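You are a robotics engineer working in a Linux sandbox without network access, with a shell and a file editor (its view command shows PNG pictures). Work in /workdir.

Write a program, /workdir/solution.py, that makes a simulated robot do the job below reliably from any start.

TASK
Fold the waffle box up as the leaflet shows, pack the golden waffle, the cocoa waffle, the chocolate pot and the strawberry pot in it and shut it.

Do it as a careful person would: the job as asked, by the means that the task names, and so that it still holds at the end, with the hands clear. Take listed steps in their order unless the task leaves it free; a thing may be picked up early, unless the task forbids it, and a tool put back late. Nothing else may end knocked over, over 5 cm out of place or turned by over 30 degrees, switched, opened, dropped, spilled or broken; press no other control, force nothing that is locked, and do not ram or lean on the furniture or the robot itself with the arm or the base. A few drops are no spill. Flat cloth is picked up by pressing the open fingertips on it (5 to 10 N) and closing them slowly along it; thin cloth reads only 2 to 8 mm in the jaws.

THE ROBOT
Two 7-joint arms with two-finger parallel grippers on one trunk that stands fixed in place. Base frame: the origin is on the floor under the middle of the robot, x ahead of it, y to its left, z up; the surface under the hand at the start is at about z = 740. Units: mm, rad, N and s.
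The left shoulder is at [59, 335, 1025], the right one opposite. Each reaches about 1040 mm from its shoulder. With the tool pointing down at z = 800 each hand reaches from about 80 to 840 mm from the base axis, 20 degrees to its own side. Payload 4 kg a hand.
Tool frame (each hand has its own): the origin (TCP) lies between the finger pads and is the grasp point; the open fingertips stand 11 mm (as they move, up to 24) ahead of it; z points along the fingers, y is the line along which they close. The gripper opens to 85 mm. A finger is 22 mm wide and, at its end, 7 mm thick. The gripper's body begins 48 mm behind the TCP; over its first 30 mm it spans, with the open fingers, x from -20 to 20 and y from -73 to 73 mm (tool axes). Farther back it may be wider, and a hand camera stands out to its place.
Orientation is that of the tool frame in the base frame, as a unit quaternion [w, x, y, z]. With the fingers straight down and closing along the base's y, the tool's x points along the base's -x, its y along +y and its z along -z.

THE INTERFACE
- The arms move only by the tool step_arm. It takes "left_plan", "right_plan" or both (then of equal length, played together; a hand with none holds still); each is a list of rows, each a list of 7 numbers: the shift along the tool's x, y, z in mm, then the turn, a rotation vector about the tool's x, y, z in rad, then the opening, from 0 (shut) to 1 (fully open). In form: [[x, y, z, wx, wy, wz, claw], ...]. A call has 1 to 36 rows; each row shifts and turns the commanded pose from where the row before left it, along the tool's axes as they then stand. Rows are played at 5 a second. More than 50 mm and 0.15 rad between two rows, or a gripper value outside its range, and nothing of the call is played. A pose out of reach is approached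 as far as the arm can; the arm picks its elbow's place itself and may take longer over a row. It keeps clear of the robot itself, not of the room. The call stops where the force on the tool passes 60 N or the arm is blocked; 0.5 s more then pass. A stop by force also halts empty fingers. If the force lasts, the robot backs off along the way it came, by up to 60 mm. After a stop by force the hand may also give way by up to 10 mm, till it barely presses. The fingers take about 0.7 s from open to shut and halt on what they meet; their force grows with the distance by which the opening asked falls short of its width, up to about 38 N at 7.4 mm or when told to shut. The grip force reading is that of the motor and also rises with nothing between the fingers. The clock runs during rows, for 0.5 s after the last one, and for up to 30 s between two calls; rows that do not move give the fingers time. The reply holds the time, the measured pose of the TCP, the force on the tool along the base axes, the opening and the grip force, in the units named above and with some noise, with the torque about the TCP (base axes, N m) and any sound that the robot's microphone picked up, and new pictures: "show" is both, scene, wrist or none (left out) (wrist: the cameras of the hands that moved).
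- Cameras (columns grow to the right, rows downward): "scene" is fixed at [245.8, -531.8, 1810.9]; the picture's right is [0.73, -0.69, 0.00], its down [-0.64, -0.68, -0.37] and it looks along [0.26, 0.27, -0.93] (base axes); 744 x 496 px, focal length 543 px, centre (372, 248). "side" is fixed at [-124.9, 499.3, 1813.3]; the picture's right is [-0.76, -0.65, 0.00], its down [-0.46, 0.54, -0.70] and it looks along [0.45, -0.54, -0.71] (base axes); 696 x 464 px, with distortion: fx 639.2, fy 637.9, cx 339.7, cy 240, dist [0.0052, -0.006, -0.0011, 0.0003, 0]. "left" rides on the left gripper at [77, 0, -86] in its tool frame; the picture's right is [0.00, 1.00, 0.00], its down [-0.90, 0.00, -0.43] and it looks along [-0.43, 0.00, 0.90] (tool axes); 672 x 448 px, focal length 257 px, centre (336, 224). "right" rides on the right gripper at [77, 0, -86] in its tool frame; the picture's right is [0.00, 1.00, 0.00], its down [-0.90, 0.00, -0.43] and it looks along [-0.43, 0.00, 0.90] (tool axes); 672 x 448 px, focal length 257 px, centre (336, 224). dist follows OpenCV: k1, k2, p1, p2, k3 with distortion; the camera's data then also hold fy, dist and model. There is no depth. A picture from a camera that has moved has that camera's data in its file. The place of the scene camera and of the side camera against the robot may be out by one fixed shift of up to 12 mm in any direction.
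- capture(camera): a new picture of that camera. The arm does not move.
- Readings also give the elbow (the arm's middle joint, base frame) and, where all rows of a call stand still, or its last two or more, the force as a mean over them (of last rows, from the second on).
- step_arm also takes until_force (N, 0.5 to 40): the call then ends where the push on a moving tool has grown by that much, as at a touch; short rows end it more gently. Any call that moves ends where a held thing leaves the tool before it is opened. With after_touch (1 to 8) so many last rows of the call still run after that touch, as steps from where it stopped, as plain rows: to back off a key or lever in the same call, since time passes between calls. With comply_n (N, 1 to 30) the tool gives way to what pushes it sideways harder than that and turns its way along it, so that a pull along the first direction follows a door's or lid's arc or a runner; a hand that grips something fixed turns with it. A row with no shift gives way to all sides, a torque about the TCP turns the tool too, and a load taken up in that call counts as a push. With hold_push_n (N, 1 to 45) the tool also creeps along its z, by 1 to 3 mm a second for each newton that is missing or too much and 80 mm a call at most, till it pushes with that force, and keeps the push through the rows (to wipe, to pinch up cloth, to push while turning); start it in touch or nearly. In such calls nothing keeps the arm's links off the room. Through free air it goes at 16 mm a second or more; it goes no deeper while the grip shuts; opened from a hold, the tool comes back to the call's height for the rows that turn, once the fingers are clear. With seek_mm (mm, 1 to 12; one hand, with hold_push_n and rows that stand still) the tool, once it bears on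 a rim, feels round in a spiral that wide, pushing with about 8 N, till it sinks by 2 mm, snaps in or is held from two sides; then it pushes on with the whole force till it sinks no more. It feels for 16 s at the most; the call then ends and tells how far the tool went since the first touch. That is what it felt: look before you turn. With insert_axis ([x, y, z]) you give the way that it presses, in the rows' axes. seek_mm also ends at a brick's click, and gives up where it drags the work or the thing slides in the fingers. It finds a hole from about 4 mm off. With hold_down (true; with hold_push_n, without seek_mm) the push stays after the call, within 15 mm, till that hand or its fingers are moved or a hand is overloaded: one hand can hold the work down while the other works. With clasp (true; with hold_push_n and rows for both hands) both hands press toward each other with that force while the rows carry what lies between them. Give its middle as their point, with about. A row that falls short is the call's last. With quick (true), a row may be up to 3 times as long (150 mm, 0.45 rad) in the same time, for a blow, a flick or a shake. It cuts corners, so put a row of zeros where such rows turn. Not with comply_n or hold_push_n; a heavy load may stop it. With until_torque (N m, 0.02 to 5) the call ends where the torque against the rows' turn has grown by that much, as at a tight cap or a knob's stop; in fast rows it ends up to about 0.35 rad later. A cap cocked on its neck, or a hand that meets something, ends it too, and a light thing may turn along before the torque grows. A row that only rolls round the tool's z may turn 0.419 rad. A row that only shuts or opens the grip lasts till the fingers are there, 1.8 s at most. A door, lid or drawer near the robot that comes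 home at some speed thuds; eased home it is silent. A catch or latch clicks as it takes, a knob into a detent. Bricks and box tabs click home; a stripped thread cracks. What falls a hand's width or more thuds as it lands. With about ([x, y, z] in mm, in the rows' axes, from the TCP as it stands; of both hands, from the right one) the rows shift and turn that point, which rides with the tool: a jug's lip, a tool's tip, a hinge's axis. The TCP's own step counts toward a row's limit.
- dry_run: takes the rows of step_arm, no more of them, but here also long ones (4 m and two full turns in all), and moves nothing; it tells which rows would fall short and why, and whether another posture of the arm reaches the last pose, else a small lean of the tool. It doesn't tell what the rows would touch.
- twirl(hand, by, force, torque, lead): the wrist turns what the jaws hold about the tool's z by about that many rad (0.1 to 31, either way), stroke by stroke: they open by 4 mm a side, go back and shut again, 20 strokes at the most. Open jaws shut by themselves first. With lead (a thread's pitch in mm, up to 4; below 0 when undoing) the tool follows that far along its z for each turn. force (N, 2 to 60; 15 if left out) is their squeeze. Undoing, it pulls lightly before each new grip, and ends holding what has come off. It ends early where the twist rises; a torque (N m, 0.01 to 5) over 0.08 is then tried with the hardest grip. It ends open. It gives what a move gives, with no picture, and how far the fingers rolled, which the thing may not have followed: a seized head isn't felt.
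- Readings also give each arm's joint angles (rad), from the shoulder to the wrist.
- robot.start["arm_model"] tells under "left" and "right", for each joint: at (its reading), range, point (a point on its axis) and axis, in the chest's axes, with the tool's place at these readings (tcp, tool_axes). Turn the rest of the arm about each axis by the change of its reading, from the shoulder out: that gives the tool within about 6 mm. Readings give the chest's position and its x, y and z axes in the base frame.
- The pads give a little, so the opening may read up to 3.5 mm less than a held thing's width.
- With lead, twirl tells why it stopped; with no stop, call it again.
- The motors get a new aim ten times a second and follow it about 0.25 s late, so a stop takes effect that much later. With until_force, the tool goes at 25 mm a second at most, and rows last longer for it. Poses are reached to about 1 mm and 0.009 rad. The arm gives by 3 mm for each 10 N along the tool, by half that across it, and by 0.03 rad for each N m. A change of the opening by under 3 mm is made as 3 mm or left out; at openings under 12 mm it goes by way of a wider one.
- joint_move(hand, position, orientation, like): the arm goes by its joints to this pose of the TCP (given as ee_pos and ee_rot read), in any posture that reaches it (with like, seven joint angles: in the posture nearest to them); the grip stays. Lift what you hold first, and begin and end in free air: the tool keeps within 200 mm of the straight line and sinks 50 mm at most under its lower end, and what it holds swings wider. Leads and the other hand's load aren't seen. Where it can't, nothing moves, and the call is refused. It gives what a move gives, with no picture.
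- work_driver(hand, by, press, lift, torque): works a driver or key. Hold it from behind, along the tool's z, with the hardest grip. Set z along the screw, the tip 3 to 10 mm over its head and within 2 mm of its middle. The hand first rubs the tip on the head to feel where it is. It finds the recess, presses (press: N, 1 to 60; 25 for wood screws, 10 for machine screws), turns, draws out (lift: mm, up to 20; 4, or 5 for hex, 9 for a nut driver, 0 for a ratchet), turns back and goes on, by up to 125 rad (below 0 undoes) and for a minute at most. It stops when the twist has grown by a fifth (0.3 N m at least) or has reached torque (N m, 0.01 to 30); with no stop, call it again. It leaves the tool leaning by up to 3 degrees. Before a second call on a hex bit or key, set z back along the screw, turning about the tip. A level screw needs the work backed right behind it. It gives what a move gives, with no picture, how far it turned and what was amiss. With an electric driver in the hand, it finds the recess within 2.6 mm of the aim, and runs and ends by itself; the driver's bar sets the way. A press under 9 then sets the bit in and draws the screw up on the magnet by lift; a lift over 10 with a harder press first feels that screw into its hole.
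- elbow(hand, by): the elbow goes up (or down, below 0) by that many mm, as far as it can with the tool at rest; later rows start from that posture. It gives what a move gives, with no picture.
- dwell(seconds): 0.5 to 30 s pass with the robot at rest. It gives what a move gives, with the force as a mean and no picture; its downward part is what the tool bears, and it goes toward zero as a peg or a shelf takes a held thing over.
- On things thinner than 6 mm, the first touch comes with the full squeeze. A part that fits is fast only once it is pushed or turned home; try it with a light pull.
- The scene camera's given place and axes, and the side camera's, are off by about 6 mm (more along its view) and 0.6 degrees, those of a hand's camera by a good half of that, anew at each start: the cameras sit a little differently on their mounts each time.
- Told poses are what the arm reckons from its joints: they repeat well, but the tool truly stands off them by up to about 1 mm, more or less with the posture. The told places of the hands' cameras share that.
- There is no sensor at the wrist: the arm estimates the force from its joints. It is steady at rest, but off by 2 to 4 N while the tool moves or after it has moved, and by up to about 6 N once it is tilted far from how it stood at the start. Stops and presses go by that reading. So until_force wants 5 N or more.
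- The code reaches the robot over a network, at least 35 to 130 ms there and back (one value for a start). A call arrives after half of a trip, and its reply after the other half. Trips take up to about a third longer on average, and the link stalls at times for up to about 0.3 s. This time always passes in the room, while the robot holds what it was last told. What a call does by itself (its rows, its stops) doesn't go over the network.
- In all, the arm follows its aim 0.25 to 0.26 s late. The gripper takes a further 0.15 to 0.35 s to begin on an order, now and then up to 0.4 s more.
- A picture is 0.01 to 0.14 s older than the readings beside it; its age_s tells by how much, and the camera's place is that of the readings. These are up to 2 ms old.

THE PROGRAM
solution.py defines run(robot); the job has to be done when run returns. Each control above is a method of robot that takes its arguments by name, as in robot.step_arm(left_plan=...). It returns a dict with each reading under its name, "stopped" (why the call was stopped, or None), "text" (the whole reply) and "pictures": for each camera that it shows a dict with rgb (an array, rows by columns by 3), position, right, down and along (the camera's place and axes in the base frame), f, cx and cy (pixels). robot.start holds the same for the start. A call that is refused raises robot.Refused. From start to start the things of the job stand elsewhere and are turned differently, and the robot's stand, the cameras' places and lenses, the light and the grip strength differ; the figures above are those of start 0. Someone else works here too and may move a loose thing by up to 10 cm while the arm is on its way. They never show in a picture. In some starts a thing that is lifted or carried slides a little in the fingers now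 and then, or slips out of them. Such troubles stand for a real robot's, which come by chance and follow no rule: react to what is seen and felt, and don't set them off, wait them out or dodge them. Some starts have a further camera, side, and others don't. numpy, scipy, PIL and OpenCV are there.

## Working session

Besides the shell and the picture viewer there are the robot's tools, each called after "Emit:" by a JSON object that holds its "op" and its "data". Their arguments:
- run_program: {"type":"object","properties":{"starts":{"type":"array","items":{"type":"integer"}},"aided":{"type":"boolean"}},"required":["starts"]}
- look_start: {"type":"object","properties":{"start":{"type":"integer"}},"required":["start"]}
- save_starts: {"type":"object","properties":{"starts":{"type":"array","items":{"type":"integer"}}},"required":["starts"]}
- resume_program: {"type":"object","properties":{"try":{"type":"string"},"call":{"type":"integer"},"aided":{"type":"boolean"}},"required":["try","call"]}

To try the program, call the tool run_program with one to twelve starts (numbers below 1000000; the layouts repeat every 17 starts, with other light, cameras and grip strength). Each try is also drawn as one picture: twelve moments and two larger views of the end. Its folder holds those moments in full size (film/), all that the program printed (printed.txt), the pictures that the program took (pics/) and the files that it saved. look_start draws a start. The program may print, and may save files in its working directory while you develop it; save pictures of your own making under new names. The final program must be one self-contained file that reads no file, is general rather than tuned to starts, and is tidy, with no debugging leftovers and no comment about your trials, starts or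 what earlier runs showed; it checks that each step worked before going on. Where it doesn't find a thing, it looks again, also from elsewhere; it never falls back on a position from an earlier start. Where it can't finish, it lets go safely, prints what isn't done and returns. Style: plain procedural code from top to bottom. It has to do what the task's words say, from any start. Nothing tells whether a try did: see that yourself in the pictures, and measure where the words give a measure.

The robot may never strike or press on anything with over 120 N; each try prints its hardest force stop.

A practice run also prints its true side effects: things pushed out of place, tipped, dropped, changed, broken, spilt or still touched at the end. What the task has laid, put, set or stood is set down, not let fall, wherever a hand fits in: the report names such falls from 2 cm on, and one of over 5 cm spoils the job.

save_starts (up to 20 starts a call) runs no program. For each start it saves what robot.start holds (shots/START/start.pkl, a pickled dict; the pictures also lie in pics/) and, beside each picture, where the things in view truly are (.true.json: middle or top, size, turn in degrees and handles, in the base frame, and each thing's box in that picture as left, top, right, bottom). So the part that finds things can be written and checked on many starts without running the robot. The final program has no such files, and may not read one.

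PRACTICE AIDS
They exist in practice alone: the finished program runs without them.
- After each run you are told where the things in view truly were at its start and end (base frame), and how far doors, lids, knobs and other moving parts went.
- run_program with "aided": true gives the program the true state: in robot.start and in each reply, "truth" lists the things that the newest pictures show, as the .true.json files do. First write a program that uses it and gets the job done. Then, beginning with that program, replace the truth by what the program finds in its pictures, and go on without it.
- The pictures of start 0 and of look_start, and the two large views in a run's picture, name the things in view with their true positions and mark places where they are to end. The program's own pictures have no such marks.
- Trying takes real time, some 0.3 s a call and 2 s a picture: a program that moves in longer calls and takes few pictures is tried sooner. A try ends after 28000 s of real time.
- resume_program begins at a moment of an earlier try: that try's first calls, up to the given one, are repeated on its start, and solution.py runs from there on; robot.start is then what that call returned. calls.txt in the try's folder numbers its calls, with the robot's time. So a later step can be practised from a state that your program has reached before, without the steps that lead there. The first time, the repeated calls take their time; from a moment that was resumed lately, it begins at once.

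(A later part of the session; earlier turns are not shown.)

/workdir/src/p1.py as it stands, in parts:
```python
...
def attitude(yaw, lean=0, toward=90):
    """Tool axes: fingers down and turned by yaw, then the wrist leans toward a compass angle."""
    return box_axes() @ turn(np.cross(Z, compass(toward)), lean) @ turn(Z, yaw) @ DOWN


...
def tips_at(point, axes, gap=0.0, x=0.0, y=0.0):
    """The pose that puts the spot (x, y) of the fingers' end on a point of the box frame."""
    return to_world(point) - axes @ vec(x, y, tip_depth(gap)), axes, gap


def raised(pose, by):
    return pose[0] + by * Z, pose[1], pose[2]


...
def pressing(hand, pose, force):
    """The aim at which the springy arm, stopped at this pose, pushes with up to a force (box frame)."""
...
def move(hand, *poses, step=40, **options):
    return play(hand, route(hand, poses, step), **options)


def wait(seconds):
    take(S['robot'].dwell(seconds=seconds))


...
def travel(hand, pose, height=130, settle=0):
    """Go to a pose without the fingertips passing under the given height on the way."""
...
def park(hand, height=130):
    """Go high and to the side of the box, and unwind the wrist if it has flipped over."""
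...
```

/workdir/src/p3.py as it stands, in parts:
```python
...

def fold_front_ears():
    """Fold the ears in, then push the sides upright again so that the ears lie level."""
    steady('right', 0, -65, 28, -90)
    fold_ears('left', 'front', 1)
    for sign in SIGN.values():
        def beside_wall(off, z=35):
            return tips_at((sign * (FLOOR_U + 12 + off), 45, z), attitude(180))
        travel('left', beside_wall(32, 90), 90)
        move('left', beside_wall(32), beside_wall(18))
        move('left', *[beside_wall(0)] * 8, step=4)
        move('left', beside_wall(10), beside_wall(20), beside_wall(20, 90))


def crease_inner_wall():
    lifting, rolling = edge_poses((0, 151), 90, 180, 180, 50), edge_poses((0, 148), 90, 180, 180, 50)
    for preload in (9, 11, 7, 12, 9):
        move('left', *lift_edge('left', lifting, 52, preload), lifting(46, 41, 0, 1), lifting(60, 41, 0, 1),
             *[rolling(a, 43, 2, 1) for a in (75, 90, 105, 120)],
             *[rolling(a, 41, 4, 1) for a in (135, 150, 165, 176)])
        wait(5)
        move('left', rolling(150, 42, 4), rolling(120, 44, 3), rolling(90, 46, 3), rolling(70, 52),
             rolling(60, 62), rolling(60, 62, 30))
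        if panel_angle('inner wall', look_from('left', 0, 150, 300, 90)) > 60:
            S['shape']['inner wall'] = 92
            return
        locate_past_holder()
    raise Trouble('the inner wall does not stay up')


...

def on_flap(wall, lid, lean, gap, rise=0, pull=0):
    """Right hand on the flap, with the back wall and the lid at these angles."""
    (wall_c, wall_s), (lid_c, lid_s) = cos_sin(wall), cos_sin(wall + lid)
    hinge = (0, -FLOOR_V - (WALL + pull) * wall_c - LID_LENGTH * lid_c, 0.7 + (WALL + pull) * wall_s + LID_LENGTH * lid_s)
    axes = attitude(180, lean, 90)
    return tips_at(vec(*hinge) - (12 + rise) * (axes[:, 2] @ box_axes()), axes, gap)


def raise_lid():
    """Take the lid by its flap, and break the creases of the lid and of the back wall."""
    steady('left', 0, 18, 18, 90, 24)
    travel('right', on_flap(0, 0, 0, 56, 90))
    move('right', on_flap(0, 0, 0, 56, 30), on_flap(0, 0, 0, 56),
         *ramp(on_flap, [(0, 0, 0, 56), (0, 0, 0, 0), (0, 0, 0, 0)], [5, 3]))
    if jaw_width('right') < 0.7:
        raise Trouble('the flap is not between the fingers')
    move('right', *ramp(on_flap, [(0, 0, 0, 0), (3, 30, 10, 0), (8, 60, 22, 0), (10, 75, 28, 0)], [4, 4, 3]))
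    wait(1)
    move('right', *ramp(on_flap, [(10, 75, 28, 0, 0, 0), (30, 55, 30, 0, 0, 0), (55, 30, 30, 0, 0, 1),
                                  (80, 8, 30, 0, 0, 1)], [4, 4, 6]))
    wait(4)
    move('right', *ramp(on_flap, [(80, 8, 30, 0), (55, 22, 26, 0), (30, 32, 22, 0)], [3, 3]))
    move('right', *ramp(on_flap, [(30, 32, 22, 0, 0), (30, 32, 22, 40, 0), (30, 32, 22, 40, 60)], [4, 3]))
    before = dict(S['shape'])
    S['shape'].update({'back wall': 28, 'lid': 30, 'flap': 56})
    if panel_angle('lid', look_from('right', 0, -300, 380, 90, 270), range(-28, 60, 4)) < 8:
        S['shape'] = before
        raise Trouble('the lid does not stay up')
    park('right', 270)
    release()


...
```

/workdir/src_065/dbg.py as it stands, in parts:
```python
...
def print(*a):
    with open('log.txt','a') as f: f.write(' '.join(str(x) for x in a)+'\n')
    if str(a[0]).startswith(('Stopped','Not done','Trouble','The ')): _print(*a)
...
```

Emit:
{"op": "resume_program", "data": {"try": "065_start119", "call": 68, "aided": true}}

```text
start 119: the program ran to its end; ended at 229 s after 31 calls; force stops 0; side effects: none; picture: runs/070_start119/film.png
truly, at the start (base frame, mm): waffle box middle [505.0, -321.0, 741.0], turned -176.0 degrees; golden waffle middle [567.0, 50.0, 754.0], turned -96.0 degrees; waffle box inside top [505.0, -322.0, 742.0], turned -176.0 degrees; cocoa waffle middle [481.0, 67.0, 754.0], turned -105.0 degrees; chocolate pot middle [405.0, 124.0, 755.0], turned -101.0 degrees; strawberry pot middle [389.0, 42.0, 755.0], turned -101.0 degrees; order tray middle [484.0, 66.0, 746.0], turned -101.0 degrees; waffle box front wall middle [495.0, -202.0, 741.0], turned to -0.0 degrees (shut 90.0, open 0.0); waffle box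 wall top middle [493.0, -173.0, 741.0], turned to -0.0 degrees (shut 90.0, open 0.0); waffle box right front ear middle [381.0, -211.0, 741.0], turned to -0.0 degrees (shut 90.0, open 0.0); waffle box inner wall middle [491.0, -144.0, 741.0], turned to -0.0 degrees (shut 90.0, open 0.0); waffle box right side middle [389.0, -330.0, 741.0], turned to -0.0 degrees (shut 90.0, open 0.0); waffle box left front ear middle [610.0, -193.0, 741.0], turned to -0.0 degrees (shut 90.0, open 0.0); waffle box left side middle [620.0, -312.0, 741.0], turned to -0.0 degrees (shut 90.0, open 0.0); waffle box back wall middle [514.0, -440.0, 741.0], turned to -0.0 degrees (shut 90.0, open 0.0); waffle box right back ear middle [399.0, -448.0, 741.0], turned to 0.0 degrees (shut 90.0, open 0.0)
truly, at the end (base frame, mm): waffle box middle [466.0, -302.0, 741.0], turned 180.0 degrees; golden waffle middle [567.0, 50.0, 754.0], turned -96.0 degrees; waffle box inside top [466.0, -303.0, 742.0], turned 180.0 degrees; cocoa waffle middle [481.0, 67.0, 754.0], turned -105.0 degrees; chocolate pot middle [405.0, 124.0, 755.0], turned -101.0 degrees; strawberry pot middle [389.0, 42.0, 755.0], turned -101.0 degrees; waffle box left back ear middle [532.0, -394.0, 773.0], turned to 85.2 degrees (shut 90.0, open 0.0); waffle box right back ear middle [400.0, -395.0, 773.0], turned to 83.2 degrees (shut 90.0, open 0.0); waffle box left front ear middle [532.0, -209.0, 773.0], turned to 83.0 degrees (shut 90.0, open 0.0); waffle box back wall middle [466.0, -421.0, 741.0], turned to 0.1 degrees (shut 90.0, open 0.0); waffle box left side middle [560.0, -302.0, 767.0], turned to 77.9 degrees (shut 90.0, open 0.0); waffle box right side middle [372.0, -302.0, 768.0], turned to 79.4 degrees (shut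 90.0, open 0.0); waffle box right front ear middle [401.0, -208.0, 773.0], turned to 82.0 degrees (shut 90.0, open 0.0); waffle box front wall middle [466.0, -183.0, 741.0], turned to 0.0 degrees (shut 90.0, open 0.0); waffle box wall top middle [466.0, -153.0, 741.0], turned to -0.0 degrees (shut 90.0, open 0.0); waffle box inner wall middle [466.0, -125.0, 741.0], turned to -0.0 degrees (shut 90.0, open 0.0)
truly, parts that move: waffle box front wall turns from 90 (shut) to 0 (open) degrees: -0 at the start, -0 to 0.1 on the way, 0 at the end; waffle box wall top turns from 90 (shut) to 0 (open) degrees: -0 at the start, -0 to -0 on the way, -0 at the end; waffle box right front ear turns from 90 (shut) to 0 (open) degrees: -0 at the start, -9.6 to 145.3 on the way, 82 at the end; waffle box inner wall turns from 90 (shut) to 0 (open) degrees: -0 at the start, -0 to -0 on the way, -0 at the end; waffle box right side turns from 90 (shut) to 0 (open) degrees: -0 at the start, -0 to 142.5 on the way, 79.4 at the end; waffle box left front ear turns from 90 (shut) to 0 (open) degrees: -0 at the start, -10.3 to 147.7 on the way, 83 at the end; waffle box left side turns from 90 (shut) to 0 (open) degrees: -0 at the start, -0 to 142.8 on the way, 77.9 at the end; waffle box back wall turns from 90 (shut) to 0 (open) degrees: -0 at the start, -0.1 to 0.3 on the way, 0.1 at the end
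Trouble: a pose is out of reach for the left hand.
Trouble: a pose is out of reach for the left hand.
Not done: folding the front ears in, folding the front wall, creasing the flap and the wings, raising the back wall and the lid, packing the waffles and pots, shutting the lid.
```

```bash
cd /workdir && cat runs/070_start119/log.txt | cut -c1-420 | sed -n '14,45p'; grep -n 'ROBOT\|reach' runs/070_start119/calls.txt | head
```

```text
#80 step L 125,131,105 F=-3,-1,1 w=0.0/22.5 q=32,66,-27,36,16,72,-46 ey=130
#81 step L 62,71,44 F=-2,-0,-0 w=0.0/22.9 q=39,69,-25,42,17,63,-54 ey=89 ffe=148
#82 dwel
#83 step L 57,112,116 F=-2,-2,1 w=0.0/23.0 q=35,59,-26,51,16,64,-53 ey=129 ffe=83
#84 step L -0,212,215 F=-1,-0,0 w=85.0/0.0 q=27,48,-45,61,32,82,25 ey=197
#85 capt left box 466.3,-302.0,-0.1 miss 0.9,1.5,0.1
  > panel_angle near front ear 84 true 82.0
  > panel_angle far front ear 84 true 83.0
#86 step L 82,110,152 F=0,0,0 w=0.0/23.1 q=46,75,-29,3,28,102,-14 ey=41 left hand out of reach, approached as far as the arm can: row 8 (row 8: joint 4 at its end (1 is at the shoulder); short by 11.0 mm and 0.07 rad)
Trouble: a pose is out of reach for the left hand.
#87 step L 82,109,152 F=-0,-0,-0 w=10.1/0.0 q=46,76,-29,2,28,102,-14 ey=39
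#88 step R 1,-80,136 F=1,-2,-1 w=0.0/19.7 q=-29,34,-5,102,-26,59,41 ey=-448
#89 step R 1,-79,150 F=2,-2,-2 w=10.1/0.1 q=-29,32,-5,101,-26,61,40 ey=-444
== 3 call 89 t 212.1
#90 step L -27,330,270 F=-1,-1,0 w=84.6/0.1 q=24,27,-22,80,10,75,-47 ey=257
#91 step R 0,-78,45 F=1,-1,0 w=0.0/22.4 q=-29,44,-6,105,-29,47,48 ey=-477
#92 step R 0,-77,26 F=1,-1,-1 w=0.0/22.7 q=-30,47,-6,106,-30,45,50 ey=-485
#93 step R 0,-78,23 F=3,-2,25 w=0.0/22.7 q=-30,47,-7,106,-30,44,51 ey=-490
#94 step L -19,133,243 F=-0,0,1 w=84.6/0.0 q=45,50,-20,42,16,89,-59 ey=104
#95 capt left box 466.2,-302.0,0.0 miss 1.0,1.5,0.0
  > track_box True box 466.9,-300.4,-0.1 MISS 0.7,1.6,-0.1
#96 step L 51,94,185 F=-0,-1,-0 w=0.0/22.6 q=49,73,-16,1,15,105,-50 ey=29 left hand out of reach, approached as far as the arm can: row 3 (row 3: joint 4 at its end (1 is at the shoulder); short by 10.0 mm and 0.0 rad)
Trouble: a pose is out of reach for the left hand.
#97 step L 51,94,185 F=-0,-1,0 w=10.1/0.0 q=49,73,-16,1,15,105,-50 ey=29
#98 step R 1,-77,137 F=2,-3,-1 w=0.0/22.4 q=-28,34,-5,102,-26,59,41 ey=-446
#99 step R 1,-78,149 F=1,-1,-0 w=10.1/0.1 q=-28,32,-5,102,-26,61,41 ey=-442
Not done: folding the front ears in, folding the front wall, creasing the flap and the wings, raising the back wall and the lid, packing the waffles and pots, shutting the lid.
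== end call 99 t 229.4 real 46
```

```bash
cd /workdir && python3 - <<'E'
p3=open('src/p3.py').read()
a=p3.index("    for sign in SIGN.values():\n        def beside_wall");b=p3.index("def crease_inner_wall")
p3=p3[:a]+"""    for side in (1, -1):
        right_side_wall(side)


"""+p3[b:]
p3=p3.replace('''def fold_front_ears():
    """Fold the ears in, then push the sides upright again so that the ears lie level."""
''','''def straighten(side):
    """Left hand: push a side wall upright again, so that its ears lie level."""
    def beside_wall(off, z=35):
        return tips_at((side * (FLOOR_U + 12 + off), 70, z), attitude(180, 24, 90))
    travel('left', beside_wall(28, 80), 80)
    move('left', beside_wall(28), beside_wall(18))
    move('left', *[beside_wall(0)] * 8, step=4)
    move('left', beside_wall(10), beside_wall(20), beside_wall(20, 80))


def fold_front_ears():
''').replace("right_side_wall(side)","straighten(side)")
open('src/p3.py','w').write(p3)
E
./b v -r 065_start119 3 -o "{'to':4}"
```

```text
runs/065_start119 resume at call 68
```

Emit:
{"op": "resume_program", "data": {"try": "065_start119", "call": 68, "aided": true}}

```text
start 119: the program ran to its end; ended at 284 s after 50 calls; force stops 0; side effects: waffle box is still touched; picture: runs/071_start119/film.png
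truly, at the start (base frame, mm): waffle box middle [505.0, -321.0, 741.0], turned -176.0 degrees; golden waffle middle [567.0, 50.0, 754.0], turned -96.0 degrees; waffle box inside top [505.0, -322.0, 742.0], turned -176.0 degrees; cocoa waffle middle [481.0, 67.0, 754.0], turned -105.0 degrees; chocolate pot middle [405.0, 124.0, 755.0], turned -101.0 degrees; strawberry pot middle [389.0, 42.0, 755.0], turned -101.0 degrees; order tray middle [484.0, 66.0, 746.0], turned -101.0 degrees; waffle box front wall middle [495.0, -202.0, 741.0], turned to -0.0 degrees (shut 90.0, open 0.0); waffle box wall top middle [493.0, -173.0, 741.0], turned to -0.0 degrees (shut 90.0, open 0.0); waffle box right front ear middle [381.0, -211.0, 741.0], turned to -0.0 degrees (shut 90.0, open 0.0); waffle box inner wall middle [491.0, -144.0, 741.0], turned to -0.0 degrees (shut 90.0, open 0.0); waffle box right side middle [389.0, -330.0, 741.0], turned to -0.0 degrees (shut 90.0, open 0.0); waffle box left front ear middle [610.0, -193.0, 741.0], turned to -0.0 degrees (shut 90.0, open 0.0); waffle box left side middle [620.0, -312.0, 741.0], turned to -0.0 degrees (shut 90.0, open 0.0); waffle box back wall middle [514.0, -440.0, 741.0], turned to -0.0 degrees (shut 90.0, open 0.0); waffle box right back ear middle [399.0, -448.0, 741.0], turned to 0.0 degrees (shut 90.0, open 0.0)
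truly, at the end (base frame, mm): waffle box middle [466.0, -301.0, 741.0], turned 180.0 degrees; golden waffle middle [567.0, 50.0, 754.0], turned -96.0 degrees; waffle box inside top [466.0, -302.0, 742.0], turned 180.0 degrees; cocoa waffle middle [481.0, 67.0, 754.0], turned -105.0 degrees; chocolate pot middle [405.0, 124.0, 755.0], turned -101.0 degrees; strawberry pot middle [389.0, 42.0, 755.0], turned -101.0 degrees; waffle box back wall middle [465.0, -420.0, 741.0], turned to 0.4 degrees (shut 90.0, open 0.0); waffle box left back ear middle [526.0, -393.0, 768.0], turned to 85.1 degrees (shut 90.0, open 0.0); waffle box right back ear middle [405.0, -394.0, 768.0], turned to 83.2 degrees (shut 90.0, open 0.0); waffle box left side middle [555.0, -301.0, 768.0], turned to 89.2 degrees (shut 90.0, open 0.0); waffle box right side middle [377.0, -300.0, 768.0], turned to 89.2 degrees (shut 90.0, open 0.0); waffle box lid middle [465.0, -536.0, 741.0], turned to -0.4 degrees (shut 90.0, open 0.0); waffle box inner wall middle [467.0, -214.0, 769.0], turned to 96.0 degrees (shut 90.0, open 0.0); waffle box front wall middle [467.0, -209.0, 768.0], turned to 89.5 degrees (shut 90.0, open 0.0); waffle box wall top middle [467.0, -211.0, 795.0], turned to 83.2 degrees (shut 90.0, open 0.0); waffle box left front ear middle [526.0, -211.0, 768.0], turned to 89.6 degrees (shut 90.0, open 0.0)
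truly, parts that move: waffle box front wall turns from 90 (shut) to 0 (open) degrees: -0 at the start, -0.1 to 90.6 on the way, 89.5 at the end; waffle box wall top turns from 90 (shut) to 0 (open) degrees: -0 at the start, -0.3 to 87.5 on the way, 83.2 at the end; waffle box right front ear turns from 90 (shut) to 0 (open) degrees: -0 at the start, -0.3 to 144.3 on the way, 89.6 at the end; waffle box inner wall turns from 90 (shut) to 0 (open) degrees: -0 at the start, -0 to 156.4 on the way, 96 at the end; waffle box right side turns from 90 (shut) to 0 (open) degrees: -0 at the start, -0 to 91.5 on the way, 89.2 at the end; waffle box left front ear turns from 90 (shut) to 0 (open) degrees: -0 at the start, -0.3 to 147.2 on the way, 89.6 at the end; waffle box left side turns from 90 (shut) to 0 (open) degrees: -0 at the start, -0 to 89.2 on the way, 89.2 at the end; waffle box back wall turns from 90 (shut) to 0 (open) degrees: -0 at the start, -0 to 0.4 on the way, 0.4 at the end
```

```bash
cd /workdir && cat runs/071_start119/log.txt | cut -c1-190 | sed -n '12,70p'
```

```text
#78 dwel
#79 step L -56,112,116 F=-2,0,-1 w=0.0/22.7 q=39,49,-27,74,17,51,-65 ey=138 ns=79 nfe=82
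#80 step L 125,131,106 F=-4,-0,1 w=0.0/22.5 q=32,67,-26,36,16,72,-46 ey=128
#81 step L 62,71,45 F=-3,-0,-1 w=0.0/22.9 q=39,69,-25,42,17,63,-54 ey=89 fs=81 ffe=147
#82 dwel fs=78
#83 step L 57,111,116 F=-1,-1,1 w=0.0/23.0 q=35,59,-26,51,16,64,-53 ey=129 ffe=83
#84 step L 1,212,216 F=-0,-1,0 w=85.0/0.0 q=27,49,-45,61,32,82,25 ey=196
#85 capt left box 466.3,-302.0,-0.1 miss 0.8,1.8,0.0
  > panel_angle near front ear 84 true 81.6
  > panel_angle far front ear 84 true 82.9
#86 step L 129,80,103 F=-3,-1,1 w=0.0/23.1 q=29,68,-33,39,13,61,-44 ey=145
#87 step L 119,81,58 F=-0,-1,0 w=0.0/22.7 q=29,69,-32,45,13,53,-44 ey=146
#88 step L 101,80,59 F=0,-1,1 w=0.0/18.2 q=29,67,-31,50,13,50,-45 ey=149 fs=89
#89 step L 121,80,104 F=-3,-1,-0 w=0.0/22.6 q=30,66,-32,42,12,59,-44 ey=146 fs=84
#90 step L -127,81,104 F=-2,-2,1 w=0.0/22.8 q=41,45,-27,91,12,27,-67 ey=144
#91 step L -117,80,58 F=-3,-1,-0 w=0.0/22.6 q=41,50,-25,91,13,22,-66 ey=127
#92 step L -100,80,58 F=-7,-1,1 w=0.0/18.2 q=38,51,-27,89,16,25,-65 ey=134 ns=92
#93 step L -120,80,104 F=-2,-1,-0 w=0.0/22.5 q=39,45,-28,90,13,28,-67 ey=146 ns=84
== 4 call 93 t 221.8
#94 step R 1,-80,23 F=3,-6,27 w=0.0/20.3 q=-31,47,-7,106,-30,44,50 ey=-492
#95 step L 5,190,97 F=-1,-1,-0 w=49.9/0.0 q=43,44,-13,86,27,41,-70 ey=134
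#96 step L 6,185,25 F=-2,3,4 w=50.7/1.2 q=46,51,-9,87,30,32,-74 ey=99
#97 step L 6,177,25 F=-3,9,4 w=51.9/4.6 q=46,52,-10,85,31,35,-75 ey=95
#98 step L 5,84,36 F=-0,0,3 w=50.3/0.3 q=52,59,-11,66,27,47,-74 ey=51 nfe=83 wt=12 iw=156
#99 dwel
#100 step L 5,157,110 F=-0,-1,-2 w=49.9/0.1 q=45,46,-14,79,27,46,-71 ey=120 nfe=82 wt=1 iw=92
#101 step L 1,227,215 F=-0,2,-1 w=85.0/0.0 q=25,47,-43,64,30,80,26 ey=207
#102 capt left box 466.4,-301.8,-0.3 miss 0.7,1.6,0.3
  > panel_angle inner wall 93 true 91.7
#103 step L 0,127,94 F=-1,0,-0 w=85.0/0.0 q=39,54,-21,64,14,58,-58 ey=120
#104 step L 0,116,17 F=-1,-1,2 w=85.0/0.5 q=40,61,-20,64,16,51,-59 ey=97
#105 step L 1,109,17 F=-2,6,3 w=85.0/0.6 q=41,62,-20,62,16,53,-59 ey=91
#106 step L 1,99,48 F=-1,5,-1 w=85.4/0.4 q=42,61,-20,58,16,57,-59 ey=90 fw=33
#107 step L 1,81,65 F=-4,9,11 w=85.4/0.9 q=44,62,-20,52,15,63,-60 ey=77 ns=82 nfe=83 fw=57
#108 step L 1,67,74 F=-3,1,2 w=85.0/0.8 q=24,58,-37,81,9,22,-46 ey=192 fs=81 ns=80 ffe=88 nfe=91 fw=84 wt=-0 iw=90
#109 step L 1,91,69 F=-3,-3,1 w=40.2/0.7 q=21,58,-38,85,9,21,-44 ey=210 nfe=89
#110 step L 0,89,56 F=-2,-6,7 w=5.9/28.2 q=47,65,-17,45,17,71,-60 ey=53 fs=88 ns=88 ffe=90 fw=90 wt=54 iw=125
#111 step L 0,90,54 F=-1,-3,2 w=9.0/1.8 q=47,66,-17,44,16,72,-60 ey=52 wt=50 iw=127
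#112 step L 21,89,43 F=-6,-1,-0 w=8.6/1.1 q=76,60,16,76,45,37,-104 ey=-23
#113 step L 22,88,28 F=-8,6,21 w=8.6/1.2 q=75,61,15,76,44,36,-104 ey=-26 wt=72 iw=106
#114 step L 23,89,27 F=-12,10,31 w=6.2/27.8 q=75,62,15,76,44,36,-104 ey=-26 wt=79 iw=102
#115 step L 23,88,26 F=-10,6,28 w=14.8/0.1 q=75,62,15,76,44,35,-105 ey=-27 nfe=90 wt=88 iw=93 heard: click, click
#116 step L 23,91,36 F=-2,1,-4 w=14.4/0.1 q=76,61,17,76,45,36,-105 ey=-26 wt=83 iw=96
#117 step L -6,91,105 F=-3,1,-2 w=40.6/0.1 q=78,53,15,78,43,42,-101 ey=1
#118 step L -27,331,271 F=0,-1,-2 w=85.0/0.1 q=32,26,-8,80,4,74,-41 ey=238
== end call 118 t 283.6 real 93
```

```bash
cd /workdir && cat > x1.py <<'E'

_shut=shut
def shut():
    for u,f in ((0,15),(0,25)):
        spot=tips_at((u, 89.5, WALL+1), attitude(180))
        travel('left', raised(spot,20), 80)
        move('left', raised(spot,4), spot)
        aim=pressing('left',spot,(0,0,-f))
        move('left',*[aim]*10,step=5)
        print('wt',D['T']['waffle box wall top']['now'])
        move('left',spot,raised(spot,5),raised(spot,40))
        wait(3)
        print('wt',D['T']['waffle box wall top']['now'])
    _shut()
    print('wt',D['T']['waffle box wall top']['now'])
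E
./b v -r 065_start130 8 -x x1.py
```

```text
runs/065_start130 resume at call 219
```

Emit:
{"op": "resume_program", "data": {"try": "065_start130", "call": 219, "aided": true}}

```text
start 130: the program ran to its end; ended at 591 s after 27 calls; force stops 0; side effects: none; picture: runs/072_start130/film.png
truly, at the start (base frame, mm): waffle box middle [540.0, -197.0, 741.0], turned 171.0 degrees; golden waffle middle [620.0, 149.0, 754.0], turned -98.0 degrees; waffle box inside top [539.0, -198.0, 742.0], turned 171.0 degrees; cocoa waffle middle [534.0, 170.0, 754.0], turned -107.0 degrees; chocolate pot middle [461.0, 230.0, 755.0], turned -103.0 degrees; strawberry pot middle [442.0, 149.0, 755.0], turned -103.0 degrees; order tray middle [537.0, 169.0, 746.0], turned -103.0 degrees; waffle box right side middle [425.0, -179.0, 741.0], turned to -0.0 degrees (shut 90.0, open 0.0); waffle box right front ear middle [444.0, -62.0, 741.0], turned to -0.0 degrees (shut 90.0, open 0.0); waffle box front wall middle [558.0, -79.0, 741.0], turned to -0.0 degrees (shut 90.0, open 0.0); waffle box wall top middle [563.0, -50.0, 741.0], turned to -0.0 degrees (shut 90.0, open 0.0); waffle box right back ear middle [407.0, -296.0, 741.0], turned to 0.0 degrees (shut 90.0, open 0.0); waffle box inner wall middle [567.0, -22.0, 741.0], turned to -0.0 degrees (shut 90.0, open 0.0); waffle box back wall middle [521.0, -315.0, 741.0], turned to -0.0 degrees (shut 90.0, open 0.0); waffle box left side middle [654.0, -215.0, 741.0], turned to -0.0 degrees (shut 90.0, open 0.0); waffle box left front ear middle [672.0, -98.0, 741.0], turned to -0.0 degrees (shut 90.0, open 0.0)
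truly, at the end (base frame, mm): waffle box middle [474.0, -130.0, 741.0], turned -180.0 degrees; golden waffle middle [449.0, -170.0, 752.0], turned 0.0 degrees; waffle box inside top [474.0, -131.0, 742.0], turned -180.0 degrees; cocoa waffle middle [450.0, -101.0, 752.0], turned 0.0 degrees; chocolate pot middle [525.0, -164.0, 753.0], turned -56.0 degrees; strawberry pot middle [523.0, -101.0, 753.0], turned -58.0 degrees; order tray middle [537.0, 169.0, 746.0], turned -103.0 degrees; waffle box wall top middle [473.0, -40.0, 795.0], turned to 79.5 degrees (shut 90.0, open 0.0); waffle box front wall middle [473.0, -38.0, 768.0], turned to 89.6 degrees (shut 90.0, open 0.0); waffle box right front ear middle [414.0, -40.0, 768.0], turned to 89.6 degrees (shut 90.0, open 0.0); waffle box inner wall middle [473.0, -43.0, 769.0], turned to 99.6 degrees (shut 90.0, open 0.0); waffle box lid flap middle [473.0, -45.0, 766.0], turned to 88.3 degrees (shut 90.0, open 0.0); waffle box back wall middle [474.0, -222.0, 768.0], turned to 90.0 degrees (shut 90.0, open 0.0); waffle box right back ear middle [414.0, -220.0, 768.0], turned to 89.6 degrees (shut 90.0, open 0.0); waffle box left front ear middle [533.0, -40.0, 768.0], turned to 89.6 degrees (shut 90.0, open 0.0); waffle box left back ear middle [534.0, -219.0, 768.0], turned to 89.6 degrees (shut 90.0, open 0.0)
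truly, parts that move: waffle box right side turns from 90 (shut) to 0 (open) degrees: -0 at the start, -0 to 143.3 on the way, 89.4 at the end; waffle box right front ear turns from 90 (shut) to 0 (open) degrees: -0 at the start, -11.2 to 148.6 on the way, 89.6 at the end; waffle box front wall turns from 90 (shut) to 0 (open) degrees: -0 at the start, -0.1 to 90.6 on the way, 89.6 at the end; waffle box wall top turns from 90 (shut) to 0 (open) degrees: -0 at the start, -1 to 87.4 on the way, 79.5 at the end; waffle box right back ear turns from 90 (shut) to 0 (open) degrees: 0 at the start, -11.1 to 145 on the way, 89.6 at the end; waffle box inner wall turns from 90 (shut) to 0 (open) degrees: -0 at the start, -0 to 156.3 on the way, 99.6 at the end; waffle box back wall turns from 90 (shut) to 0 (open) degrees: -0 at the start, -0.5 to 90.4 on the way, 90 at the end; waffle box left side turns from 90 (shut) to 0 (open) degrees: -0 at the start, -0 to 141.8 on the way, 88.9 at the end
```

```bash
cd /workdir && ./lp 072 8 8 170
```

```text
== 8 call 219 t 515.6
#220 L 0,90,100 F=-2,1,0 w=0.0/15.7 fs=89 ns=89 fbe=84 nbe=84 ffe=90 nfe=90 fw=90 wt=80 iw=99 bw=27 lid=28 flap=56 farw=92 nw=91
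#221 L 1,90,81 F=0,0,2 w=0.0/16.2
#222 L 0,90,80 F=0,0,16 w=0.0/11.2
wt 79.8
#223 L 0,89,120 F=-0,2,1 w=0.0/16.0
#224 dwel
wt 79.7
#225 L 0,90,100 F=-3,1,1 w=0.0/15.8
#226 L 0,89,80 F=-2,0,2 w=0.0/15.9
#227 L -0,90,80 F=-3,1,24 w=0.0/11.0
wt 80.7
#228 L -0,89,120 F=-3,1,0 w=0.0/16.0
#229 dwel
wt 79.7
#230 L 0,153,75 F=-3,0,2 w=0.0/15.8
#231 L -0,118,29 F=-1,2,0 w=0.0/16.3
#232 R -0,-257,59 F=-1,-1,1 w=0.0/16.8 bw=20 lid=40
#233 R -1,-106,67 F=-1,-2,-1 w=0.0/17.3 fbe=89 nbe=89 bw=87 lid=42
#234 R -1,-92,91 F=-1,-2,-0 w=0.0/10.7 lid=47
#235 R -1,-39,105 F=-2,-2,-0 w=0.0/11.7 bw=90 lid=67
#236 L 1,148,85 F=-2,2,2 w=0.0/15.9
#237 L 1,98,84 F=-0,3,1 w=0.0/12.8 flap=98
#238 R -0,-35,91 F=-2,-1,2 w=0.0/11.7 lid=80 flap=100
#239 L 1,146,123 F=-3,0,2 w=0.0/15.8 flap=96
#240 R 0,47,75 F=-1,-4,5 w=0.0/11.0 lid=92 flap=89
#241 dwel
#242 R 0,46,98 F=-0,-1,-1 w=0.0/17.0
#243 L -31,331,271 F=-2,-1,0 w=85.2/0.0
#244 R 0,71,153 F=-0,-1,-0 w=85.2/0.0
#245 capt right
#246 R -33,-331,269 F=-1,-1,-1 w=85.2/0.0
  > track_box True box 473.8,-129.1,0.3 MISS 0.2,0.8,0.1
  > panel_angle lid 89 true 92.0
  > see_food strawberry pot None
wt 79.5
```

```bash
cd /workdir && python3 - <<'E'
p3=open('src/p3.py').read()
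def rep(s,a,b):
    assert s.count(a)==1,(s.count(a),a);return s.replace(a,b)
p3=rep(p3,"""def on_flap(wall, lid, lean, gap, rise=0, pull=0):""","""def on_flap(wall, lid, lean, gap, rise=0):""")
p3=rep(p3,"""(0, -FLOOR_V - (WALL + pull) * wall_c - LID_LENGTH * lid_c, 0.7 + (WALL + pull) * wall_s + LID_LENGTH * lid_s)""","""(0, -FLOOR_V - WALL * wall_c - LID_LENGTH * lid_c, 0.7 + WALL * wall_s + LID_LENGTH * lid_s)""")
p3=rep(p3,"""[(10, 75, 28, 0, 0, 0), (30, 55, 30, 0, 0, 0), (55, 30, 30, 0, 0, 1),
                                  (80, 8, 30, 0, 0, 1)], [4, 4, 6]))""","""[(10, 75, 28, 0), (30, 55, 30, 0), (55, 30, 30, 0), (80, 8, 30, 0)], [8, 8, 12]))""")
open('src/p3.py','w').write(p3)
E
./b v -r 065_start130 6
```

```text
runs/065_start130 resume at call 152
```

Emit:
{"op": "resume_program", "data": {"try": "065_start130", "call": 152, "aided": true}}

```text
start 130: the program ran to its end; ended at 577 s after 85 calls; force stops 0; side effects: none; picture: runs/073_start130/film.png
truly, at the start (base frame, mm): waffle box middle [540.0, -197.0, 741.0], turned 171.0 degrees; golden waffle middle [620.0, 149.0, 754.0], turned -98.0 degrees; waffle box inside top [539.0, -198.0, 742.0], turned 171.0 degrees; cocoa waffle middle [534.0, 170.0, 754.0], turned -107.0 degrees; chocolate pot middle [461.0, 230.0, 755.0], turned -103.0 degrees; strawberry pot middle [442.0, 149.0, 755.0], turned -103.0 degrees; order tray middle [537.0, 169.0, 746.0], turned -103.0 degrees; waffle box right side middle [425.0, -179.0, 741.0], turned to -0.0 degrees (shut 90.0, open 0.0); waffle box right front ear middle [444.0, -62.0, 741.0], turned to -0.0 degrees (shut 90.0, open 0.0); waffle box front wall middle [558.0, -79.0, 741.0], turned to -0.0 degrees (shut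 90.0, open 0.0); waffle box wall top middle [563.0, -50.0, 741.0], turned to -0.0 degrees (shut 90.0, open 0.0); waffle box right back ear middle [407.0, -296.0, 741.0], turned to 0.0 degrees (shut 90.0, open 0.0); waffle box inner wall middle [567.0, -22.0, 741.0], turned to -0.0 degrees (shut 90.0, open 0.0); waffle box back wall middle [521.0, -315.0, 741.0], turned to -0.0 degrees (shut 90.0, open 0.0); waffle box left side middle [654.0, -215.0, 741.0], turned to -0.0 degrees (shut 90.0, open 0.0); waffle box left front ear middle [672.0, -98.0, 741.0], turned to -0.0 degrees (shut 90.0, open 0.0)
truly, at the end (base frame, mm): waffle box middle [472.0, -132.0, 741.0], turned 180.0 degrees; golden waffle middle [445.0, -173.0, 752.0], turned 0.0 degrees; waffle box inside top [472.0, -133.0, 742.0], turned 180.0 degrees; cocoa waffle middle [446.0, -103.0, 752.0], turned 0.0 degrees; chocolate pot middle [523.0, -168.0, 753.0], turned -58.0 degrees; strawberry pot middle [522.0, -103.0, 753.0], turned -59.0 degrees; order tray middle [537.0, 169.0, 746.0], turned -103.0 degrees; waffle box wall top middle [473.0, -42.0, 795.0], turned to 82.4 degrees (shut 90.0, open 0.0); waffle box front wall middle [473.0, -40.0, 768.0], turned to 89.5 degrees (shut 90.0, open 0.0); waffle box right front ear middle [413.0, -42.0, 768.0], turned to 89.6 degrees (shut 90.0, open 0.0); waffle box inner wall middle [473.0, -45.0, 769.0], turned to 96.8 degrees (shut 90.0, open 0.0); waffle box back wall middle [472.0, -224.0, 768.0], turned to 90.0 degrees (shut 90.0, open 0.0); waffle box right back ear middle [412.0, -222.0, 768.0], turned to 89.6 degrees (shut 90.0, open 0.0); waffle box lid flap middle [473.0, -47.0, 766.0], turned to 88.3 degrees (shut 90.0, open 0.0); waffle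 box left front ear middle [532.0, -42.0, 768.0], turned to 89.6 degrees (shut 90.0, open 0.0); waffle box left back ear middle [532.0, -222.0, 768.0], turned to 89.6 degrees (shut 90.0, open 0.0)
truly, parts that move: waffle box right side turns from 90 (shut) to 0 (open) degrees: -0 at the start, -0 to 143.3 on the way, 89.4 at the end; waffle box right front ear turns from 90 (shut) to 0 (open) degrees: -0 at the start, -11.2 to 148.6 on the way, 89.6 at the end; waffle box front wall turns from 90 (shut) to 0 (open) degrees: -0 at the start, -0.1 to 90.6 on the way, 89.5 at the end; waffle box wall top turns from 90 (shut) to 0 (open) degrees: -0 at the start, -1 to 87.4 on the way, 82.4 at the end; waffle box right back ear turns from 90 (shut) to 0 (open) degrees: 0 at the start, -11.1 to 145 on the way, 89.6 at the end; waffle box inner wall turns from 90 (shut) to 0 (open) degrees: -0 at the start, -0 to 156.3 on the way, 96.8 at the end; waffle box back wall turns from 90 (shut) to 0 (open) degrees: -0 at the start, -0.5 to 90.4 on the way, 90 at the end; waffle box left side turns from 90 (shut) to 0 (open) degrees: -0 at the start, -0 to 141.8 on the way, 88.9 at the end
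```

```bash
cd /workdir && ./lp 073 6 8 150 | grep -v 'see_food\|capt'
```

```text
== 6 call 152 t 361.9
#153 L -3,-182,137 F=-2,3,2 w=0.0/16.2 fs=89 ns=89 fbe=83 nbe=82 ffe=90 nfe=90 fw=90 wt=84 iw=95 flap=72 farw=93 nw=92
#154 R -33,-332,270 F=-2,-0,-1 w=85.2/0.0
#155 L 1,26,47 F=-1,2,1 w=0.0/17.1
#156 L 1,26,26 F=-1,0,0 w=0.0/17.3
#157 L -0,26,25 F=-1,-1,20 w=0.0/17.0
#158 R -18,-171,244 F=-1,-1,0 w=85.2/0.0
  > track_box True box 471.2,-138.8,0.0 MISS -1.6,-1.8,0.0
#160 R -1,-325,123 F=-0,-1,0 w=56.4/0.1
#161 R -0,-322,38 F=-1,3,-1 w=1.9/14.9 flap=89
#162 R -1,-145,219 F=-1,-1,-0 w=1.9/14.3 lid=74 flap=35
#163 dwel
#164 R -1,-91,263 F=-3,-1,-6 w=1.9/15.1 wt=83 iw=97 bw=69 lid=20 flap=30
#165 dwel
#166 R -1,-210,219 F=0,0,-2 w=1.9/14.8 nbe=85 lid=25 flap=52
#167 R -1,-187,272 F=-2,-1,-0 w=40.4/0.1 flap=56
#168 R -1,-224,295 F=-1,-0,-1 w=85.2/0.0
  > panel_angle lid 36 true 25.3
#170 R -31,-331,270 F=-1,0,0 w=85.2/0.1
#171 L 1,26,138 F=-1,4,1 w=0.0/16.3
== 7 call 171 t 409.2
#172 L 1,57,244 F=-1,2,1 w=85.2/0.2 lid=29
  > track_box True box 472.5,-136.2,-0.0 MISS -0.1,0.3,-0.4
#174 L 53,200,245 F=-2,1,2 w=85.2/0.0
#176 L 146,285,88 F=-1,1,1 w=67.2/0.1
#178 L 148,287,62 F=-4,1,-0 w=67.2/0.0
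#179 L 147,286,33 F=-2,2,-1 w=67.2/0.1
#180 L 147,286,34 F=-1,2,1 w=48.0/2.2
#181 L 147,287,45 F=-2,2,-0 w=47.5/1.9
#182 L -27,-36,59 F=-2,-2,-1 w=47.5/2.5 bw=27
#183 L -28,-36,31 F=-2,0,3 w=48.0/2.2 STOP stopped in row 6 (left hand): the held thing left the tool; the commanded pose is now the measured one
#184 L -28,-36,31 F=-1,0,2 w=48.0/1.5
#185 L -29,-36,100 F=-2,0,-0 w=57.6/0.2
#186 L 0,57,243 F=-2,1,3 w=85.2/0.1
  > track_box True box 472.6,-136.2,0.1 MISS -0.0,0.3,-0.3
#188 L 62,303,88 F=-2,2,1 w=69.1/0.0
#190 L 62,307,61 F=-4,0,0 w=69.1/0.0
#191 L 62,307,32 F=-4,2,1 w=69.1/0.1
#192 L 62,307,33 F=-4,2,1 w=52.0/0.7
#193 L 63,307,45 F=-2,2,0 w=52.0/0.7
#194 L -28,28,58 F=-2,2,1 w=52.0/0.5
#195 L -28,29,30 F=-2,2,2 w=52.0/1.7
#196 L -28,29,99 F=-2,3,2 w=58.8/0.1
#197 L 0,58,243 F=-3,2,1 w=84.8/0.1
  > track_box True box 472.1,-135.1,-0.1 MISS -0.5,0.2,-0.4
#199 L -10,365,90 F=-4,-0,2 w=61.9/0.0
#201 L -11,365,63 F=-3,1,1 w=61.9/0.0
#202 L -12,366,35 F=-1,2,2 w=61.9/0.0
#203 L -12,366,35 F=-1,2,2 w=47.2/5.2
#204 L -12,366,47 F=-2,0,0 w=47.2/5.1
#205 L 49,-35,61 F=-2,2,1 w=47.2/4.5
#206 L 50,-36,36 F=-2,2,5 w=46.8/5.3
#207 L 50,-36,103 F=-0,1,3 w=52.4/0.1
#208 L -0,58,243 F=-2,1,0 w=85.2/0.2
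  > track_box True box 472.2,-134.8,0.0 MISS -0.3,0.2,-0.1
#210 L -30,283,89 F=-2,1,1 w=62.4/0.2
#212 L -31,284,62 F=1,3,1 w=62.4/0.0
#213 L -31,283,34 F=-2,2,0 w=62.4/0.0
#214 L -31,283,34 F=-1,2,1 w=47.2/4.4
#215 L -31,283,46 F=-2,2,-0 w=47.2/5.1
#216 L 49,28,61 F=-2,2,1 w=47.2/3.9
#217 L 49,28,32 F=-1,1,1 w=47.2/4.2
#218 L 49,29,102 F=-2,2,1 w=52.4/0.1
#219 L -0,58,242 F=-2,1,-1 w=85.2/0.0
  > track_box True box 471.9,-135.2,-0.1 MISS -0.6,-0.2,-0.3
== 8 call 220 t 519.9
#221 L -0,153,72 F=-1,1,2 w=0.0/15.8
#222 L 1,119,28 F=-3,2,1 w=0.0/15.4
#223 R -0,-256,59 F=-2,-2,1 w=0.0/15.2 lid=32
#224 R -0,-106,68 F=0,-1,-0 w=0.0/10.4 fbe=89 nbe=89 bw=87 lid=42
#225 R -1,-91,93 F=-0,-2,-2 w=0.0/10.9 lid=49
#226 R -1,-39,105 F=-1,-1,0 w=0.0/11.2 bw=90 lid=67
#227 L 0,148,82 F=-2,1,1 w=0.0/14.8
#228 L 0,99,82 F=-2,2,1 w=0.0/11.5 flap=97
#229 R -1,-34,92 F=-1,-1,3 w=0.0/11.0 lid=79 flap=100
#230 L -0,146,121 F=-1,0,2 w=0.0/15.4 flap=96
#231 R -1,47,75 F=-1,-3,4 w=0.0/10.7 lid=92 flap=89
#232 dwel
#233 R -1,47,99 F=0,-0,-1 w=0.0/15.1
#234 L -32,331,269 F=-2,1,2 w=84.8/0.1
#235 R -1,72,154 F=-0,-2,-2 w=85.2/0.0
#237 R -33,-330,269 F=0,-0,-1 w=85.2/0.1
  > track_box True box 472.7,-131.2,0.0 MISS 0.4,1.0,0.3
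  > panel_angle lid 89 true 92.0
```

```bash
cd /workdir && cat > x1.py <<'E'

_cl=crease_lid
def crease_lid():
    park('left')
    _cl()
E
./b v -r 065_start131 5 -x x1.py
```

```text
runs/065_start131 resume at call 109
```

Emit:
{"op": "resume_program", "data": {"try": "065_start131", "call": 109, "aided": true}}

```text
start 131: the program ran to its end; ended at 597 s after 136 calls; force stops 0; side effects: none; picture: runs/074_start131/film.png
truly, at the start (base frame, mm): waffle box middle [427.0, -95.0, 741.0], turned 173.0 degrees; golden waffle middle [527.0, 274.0, 754.0], turned -84.0 degrees; waffle box inside top [427.0, -96.0, 742.0], turned 173.0 degrees; cocoa waffle middle [439.0, 272.0, 754.0], turned -93.0 degrees; chocolate pot middle [353.0, 312.0, 755.0], turned -89.0 degrees; strawberry pot middle [355.0, 228.0, 755.0], turned -89.0 degrees; order tray middle [442.0, 272.0, 746.0], turned -89.0 degrees; waffle box right side middle [312.0, -80.0, 741.0], turned to -0.0 degrees (shut 90.0, open 0.0); waffle box right front ear middle [328.0, 38.0, 741.0], turned to -0.0 degrees (shut 90.0, open 0.0); waffle box front wall middle [442.0, 23.0, 741.0], turned to -0.0 degrees (shut 90.0, open 0.0); waffle box wall top middle [446.0, 53.0, 741.0], turned to -0.0 degrees (shut 90.0, open 0.0); waffle box inner wall middle [450.0, 81.0, 741.0], turned to -0.0 degrees (shut 90.0, open 0.0); waffle box right back ear middle [298.0, -198.0, 741.0], turned to 0.0 degrees (shut 90.0, open 0.0); waffle box left side middle [542.0, -110.0, 741.0], turned to -0.0 degrees (shut 90.0, open 0.0); waffle box back wall middle [412.0, -213.0, 741.0], turned to -0.0 degrees (shut 90.0, open 0.0); waffle box left front ear middle [557.0, 8.0,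 741.0], turned to -0.0 degrees (shut 90.0, open 0.0)
truly, at the end (base frame, mm): waffle box middle [433.0, -126.0, 741.0], turned -180.0 degrees; golden waffle middle [408.0, -168.0, 752.0], turned 2.0 degrees; waffle box inside top [433.0, -128.0, 742.0], turned -180.0 degrees; cocoa waffle middle [405.0, -98.0, 752.0], turned 0.0 degrees; chocolate pot middle [481.0, -165.0, 753.0], turned -43.0 degrees; strawberry pot middle [482.0, -98.0, 753.0], turned -42.0 degrees; order tray middle [442.0, 272.0, 746.0], turned -89.0 degrees; waffle box wall top middle [433.0, -36.0, 795.0], turned to 86.1 degrees (shut 90.0, open 0.0); waffle box front wall middle [433.0, -34.0, 768.0], turned to 89.5 degrees (shut 90.0, open 0.0); waffle box inner wall middle [433.0, -39.0, 769.0], turned to 93.2 degrees (shut 90.0, open 0.0); waffle box back wall middle [433.0, -218.0, 768.0], turned to 90.0 degrees (shut 90.0, open 0.0); waffle box leaflet middle [714.0, -386.0, 873.0], turned -104.0 degrees; waffle box right front ear middle [373.0, -37.0, 768.0], turned to 89.6 degrees (shut 90.0, open 0.0); waffle box lid flap middle [433.0, -42.0, 766.0], turned to 88.3 degrees (shut 90.0, open 0.0); waffle box left front ear middle [492.0, -36.0, 768.0], turned to 89.6 degrees (shut 90.0, open 0.0); waffle box right back ear middle [373.0, -216.0, 768.0], turned to 89.6 degrees (shut 90.0, open 0.0)
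truly, parts that move: waffle box right side turns from 90 (shut) to 0 (open) degrees: -0 at the start, -0 to 144 on the way, 89.4 at the end; waffle box right front ear turns from 90 (shut) to 0 (open) degrees: -0 at the start, -12.6 to 148.9 on the way, 89.6 at the end; waffle box front wall turns from 90 (shut) to 0 (open) degrees: -0 at the start, -0.1 to 90.5 on the way, 89.5 at the end; waffle box wall top turns from 90 (shut) to 0 (open) degrees: -0 at the start, -1 to 89.4 on the way, 86.1 at the end; waffle box inner wall turns from 90 (shut) to 0 (open) degrees: -0 at the start, -0 to 156.3 on the way, 93.2 at the end; waffle box right back ear turns from 90 (shut) to 0 (open) degrees: 0 at the start, -12.6 to 147.5 on the way, 89.6 at the end; waffle box left side turns from 90 (shut) to 0 (open) degrees: -0 at the start, -0 to 142.3 on the way, 89.1 at the end; waffle box back wall turns from 90 (shut) to 0 (open) degrees: -0 at the start, -0.2 to 90.4 on the way, 90 at the end
```

```bash
cd /workdir && head -5 runs/074*/log.txt | cut -c1-300; ./sm2 074; ./b v -r 065_start125 5
```

```text
== 5 call 109 t 268.0
#110 step L -0,331,270 F=-0,0,0 w=85.0/0.1 q=-28,21,-56,97,-162,-71,147 ey=406 fs=89 ns=89 fbe=84 nbe=84 ffe=90 nfe=90 fw=90 wt=87 iw=93
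#111 join L -1,330,270 F=0,-2,-0 w=85.0/0.1 q=0,14,-17,98,4,68,-18 ey=336
  > best_place 433,-131,0 margin 23
#112 step R 1,-79,136 F=-1,1,-1 w=0.0/32.2 q=5,27,4,117,-44,45,33 ey=-321
074_start131 L 12 ['245'] presses 0 F 0.0 wt ['87'] miss 3.6 lost 0 | ffl75/73 fwi93/92 lli32/26 lli89/92 | #185 row 6 (left hand): the held thing left the tool;
runs/065_start125 resume at call 109
```

Emit:
{"op": "resume_program", "data": {"try": "065_start125", "call": 109, "aided": true}}

```text
start 125: the program ran to its end; ended at 574 s after 131 calls; force stops 0; side effects: none; picture: runs/075_start125/film.png
truly, at the start (base frame, mm): waffle box middle [413.0, -226.0, 741.0], turned 160.0 degrees; golden waffle middle [513.0, 168.0, 754.0], turned -77.0 degrees; waffle box inside top [412.0, -227.0, 742.0], turned 160.0 degrees; cocoa waffle middle [426.0, 156.0, 754.0], turned -86.0 degrees; chocolate pot middle [336.0, 186.0, 755.0], turned -82.0 degrees; strawberry pot middle [348.0, 102.0, 755.0], turned -82.0 degrees; waffle box left front ear middle [561.0, -153.0, 741.0], turned to -0.0 degrees (shut 90.0, open 0.0); waffle box left side middle [522.0, -265.0, 741.0], turned to -0.0 degrees (shut 90.0, open 0.0); waffle box front wall middle [453.0, -114.0, 741.0], turned to -0.0 degrees (shut 90.0, open 0.0); order tray middle [429.0, 156.0, 746.0], turned -82.0 degrees; waffle box wall top middle [463.0, -86.0, 741.0], turned to -0.0 degrees (shut 90.0, open 0.0); waffle box inner wall middle [473.0, -59.0, 741.0], turned to 0.0 degrees (shut 90.0, open 0.0); waffle box left back ear middle [481.0, -376.0, 741.0], turned to 0.0 degrees (shut 90.0, open 0.0); waffle box back wall middle [372.0, -338.0, 741.0], turned to -0.0 degrees (shut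 90.0, open 0.0); waffle box right front ear middle [345.0, -75.0, 741.0], turned to -0.0 degrees (shut 90.0, open 0.0); waffle box right side middle [304.0, -187.0, 741.0], turned to -0.0 degrees (shut 90.0, open 0.0)
truly, at the end (base frame, mm): waffle box middle [400.0, -191.0, 741.0], turned -180.0 degrees; golden waffle middle [373.0, -232.0, 752.0], turned 0.0 degrees; waffle box inside top [400.0, -192.0, 742.0], turned -180.0 degrees; cocoa waffle middle [373.0, -163.0, 752.0], turned 0.0 degrees; chocolate pot middle [448.0, -226.0, 753.0], turned -37.0 degrees; strawberry pot middle [448.0, -162.0, 753.0], turned -34.0 degrees; order tray middle [429.0, 156.0, 746.0], turned -82.0 degrees; waffle box wall top middle [400.0, -101.0, 795.0], turned to 86.0 degrees (shut 90.0, open 0.0); waffle box front wall middle [400.0, -99.0, 768.0], turned to 89.5 degrees (shut 90.0, open 0.0); waffle box inner wall middle [400.0, -104.0, 769.0], turned to 93.2 degrees (shut 90.0, open 0.0); waffle box back wall middle [400.0, -283.0, 768.0], turned to 90.0 degrees (shut 90.0, open 0.0); waffle box left front ear middle [459.0, -101.0, 768.0], turned to 89.6 degrees (shut 90.0, open 0.0); waffle box lid flap middle [400.0, -106.0, 766.0], turned to 88.3 degrees (shut 90.0, open 0.0); waffle box right back ear middle [340.0, -281.0, 768.0], turned to 89.6 degrees (shut 90.0, open 0.0); waffle box left back ear middle [460.0, -281.0, 768.0], turned to 89.6 degrees (shut 90.0, open 0.0); waffle box lid middle [400.0, -195.0, 792.0], turned to 92.0 degrees (shut 90.0, open 0.0)
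truly, parts that move: waffle box left front ear turns from 90 (shut) to 0 (open) degrees: -0 at the start, -10.8 to 147.1 on the way, 89.6 at the end; waffle box left side turns from 90 (shut) to 0 (open) degrees: -0 at the start, -0 to 143.1 on the way, 89.1 at the end; waffle box front wall turns from 90 (shut) to 0 (open) degrees: -0 at the start, -0.1 to 90.6 on the way, 89.5 at the end; waffle box wall top turns from 90 (shut) to 0 (open) degrees: -0 at the start, -1 to 87.7 on the way, 86 at the end; waffle box inner wall turns from 90 (shut) to 0 (open) degrees: 0 at the start, 0 to 156.3 on the way, 93.2 at the end; waffle box left back ear turns from 90 (shut) to 0 (open) degrees: 0 at the start, -10.8 to 147.6 on the way, 89.6 at the end; waffle box back wall turns from 90 (shut) to 0 (open) degrees: -0 at the start, -0.2 to 90.4 on the way, 90 at the end; waffle box right front ear turns from 90 (shut) to 0 (open) degrees: -0 at the start, -13.2 to 148.9 on the way, 89.6 at the end
```

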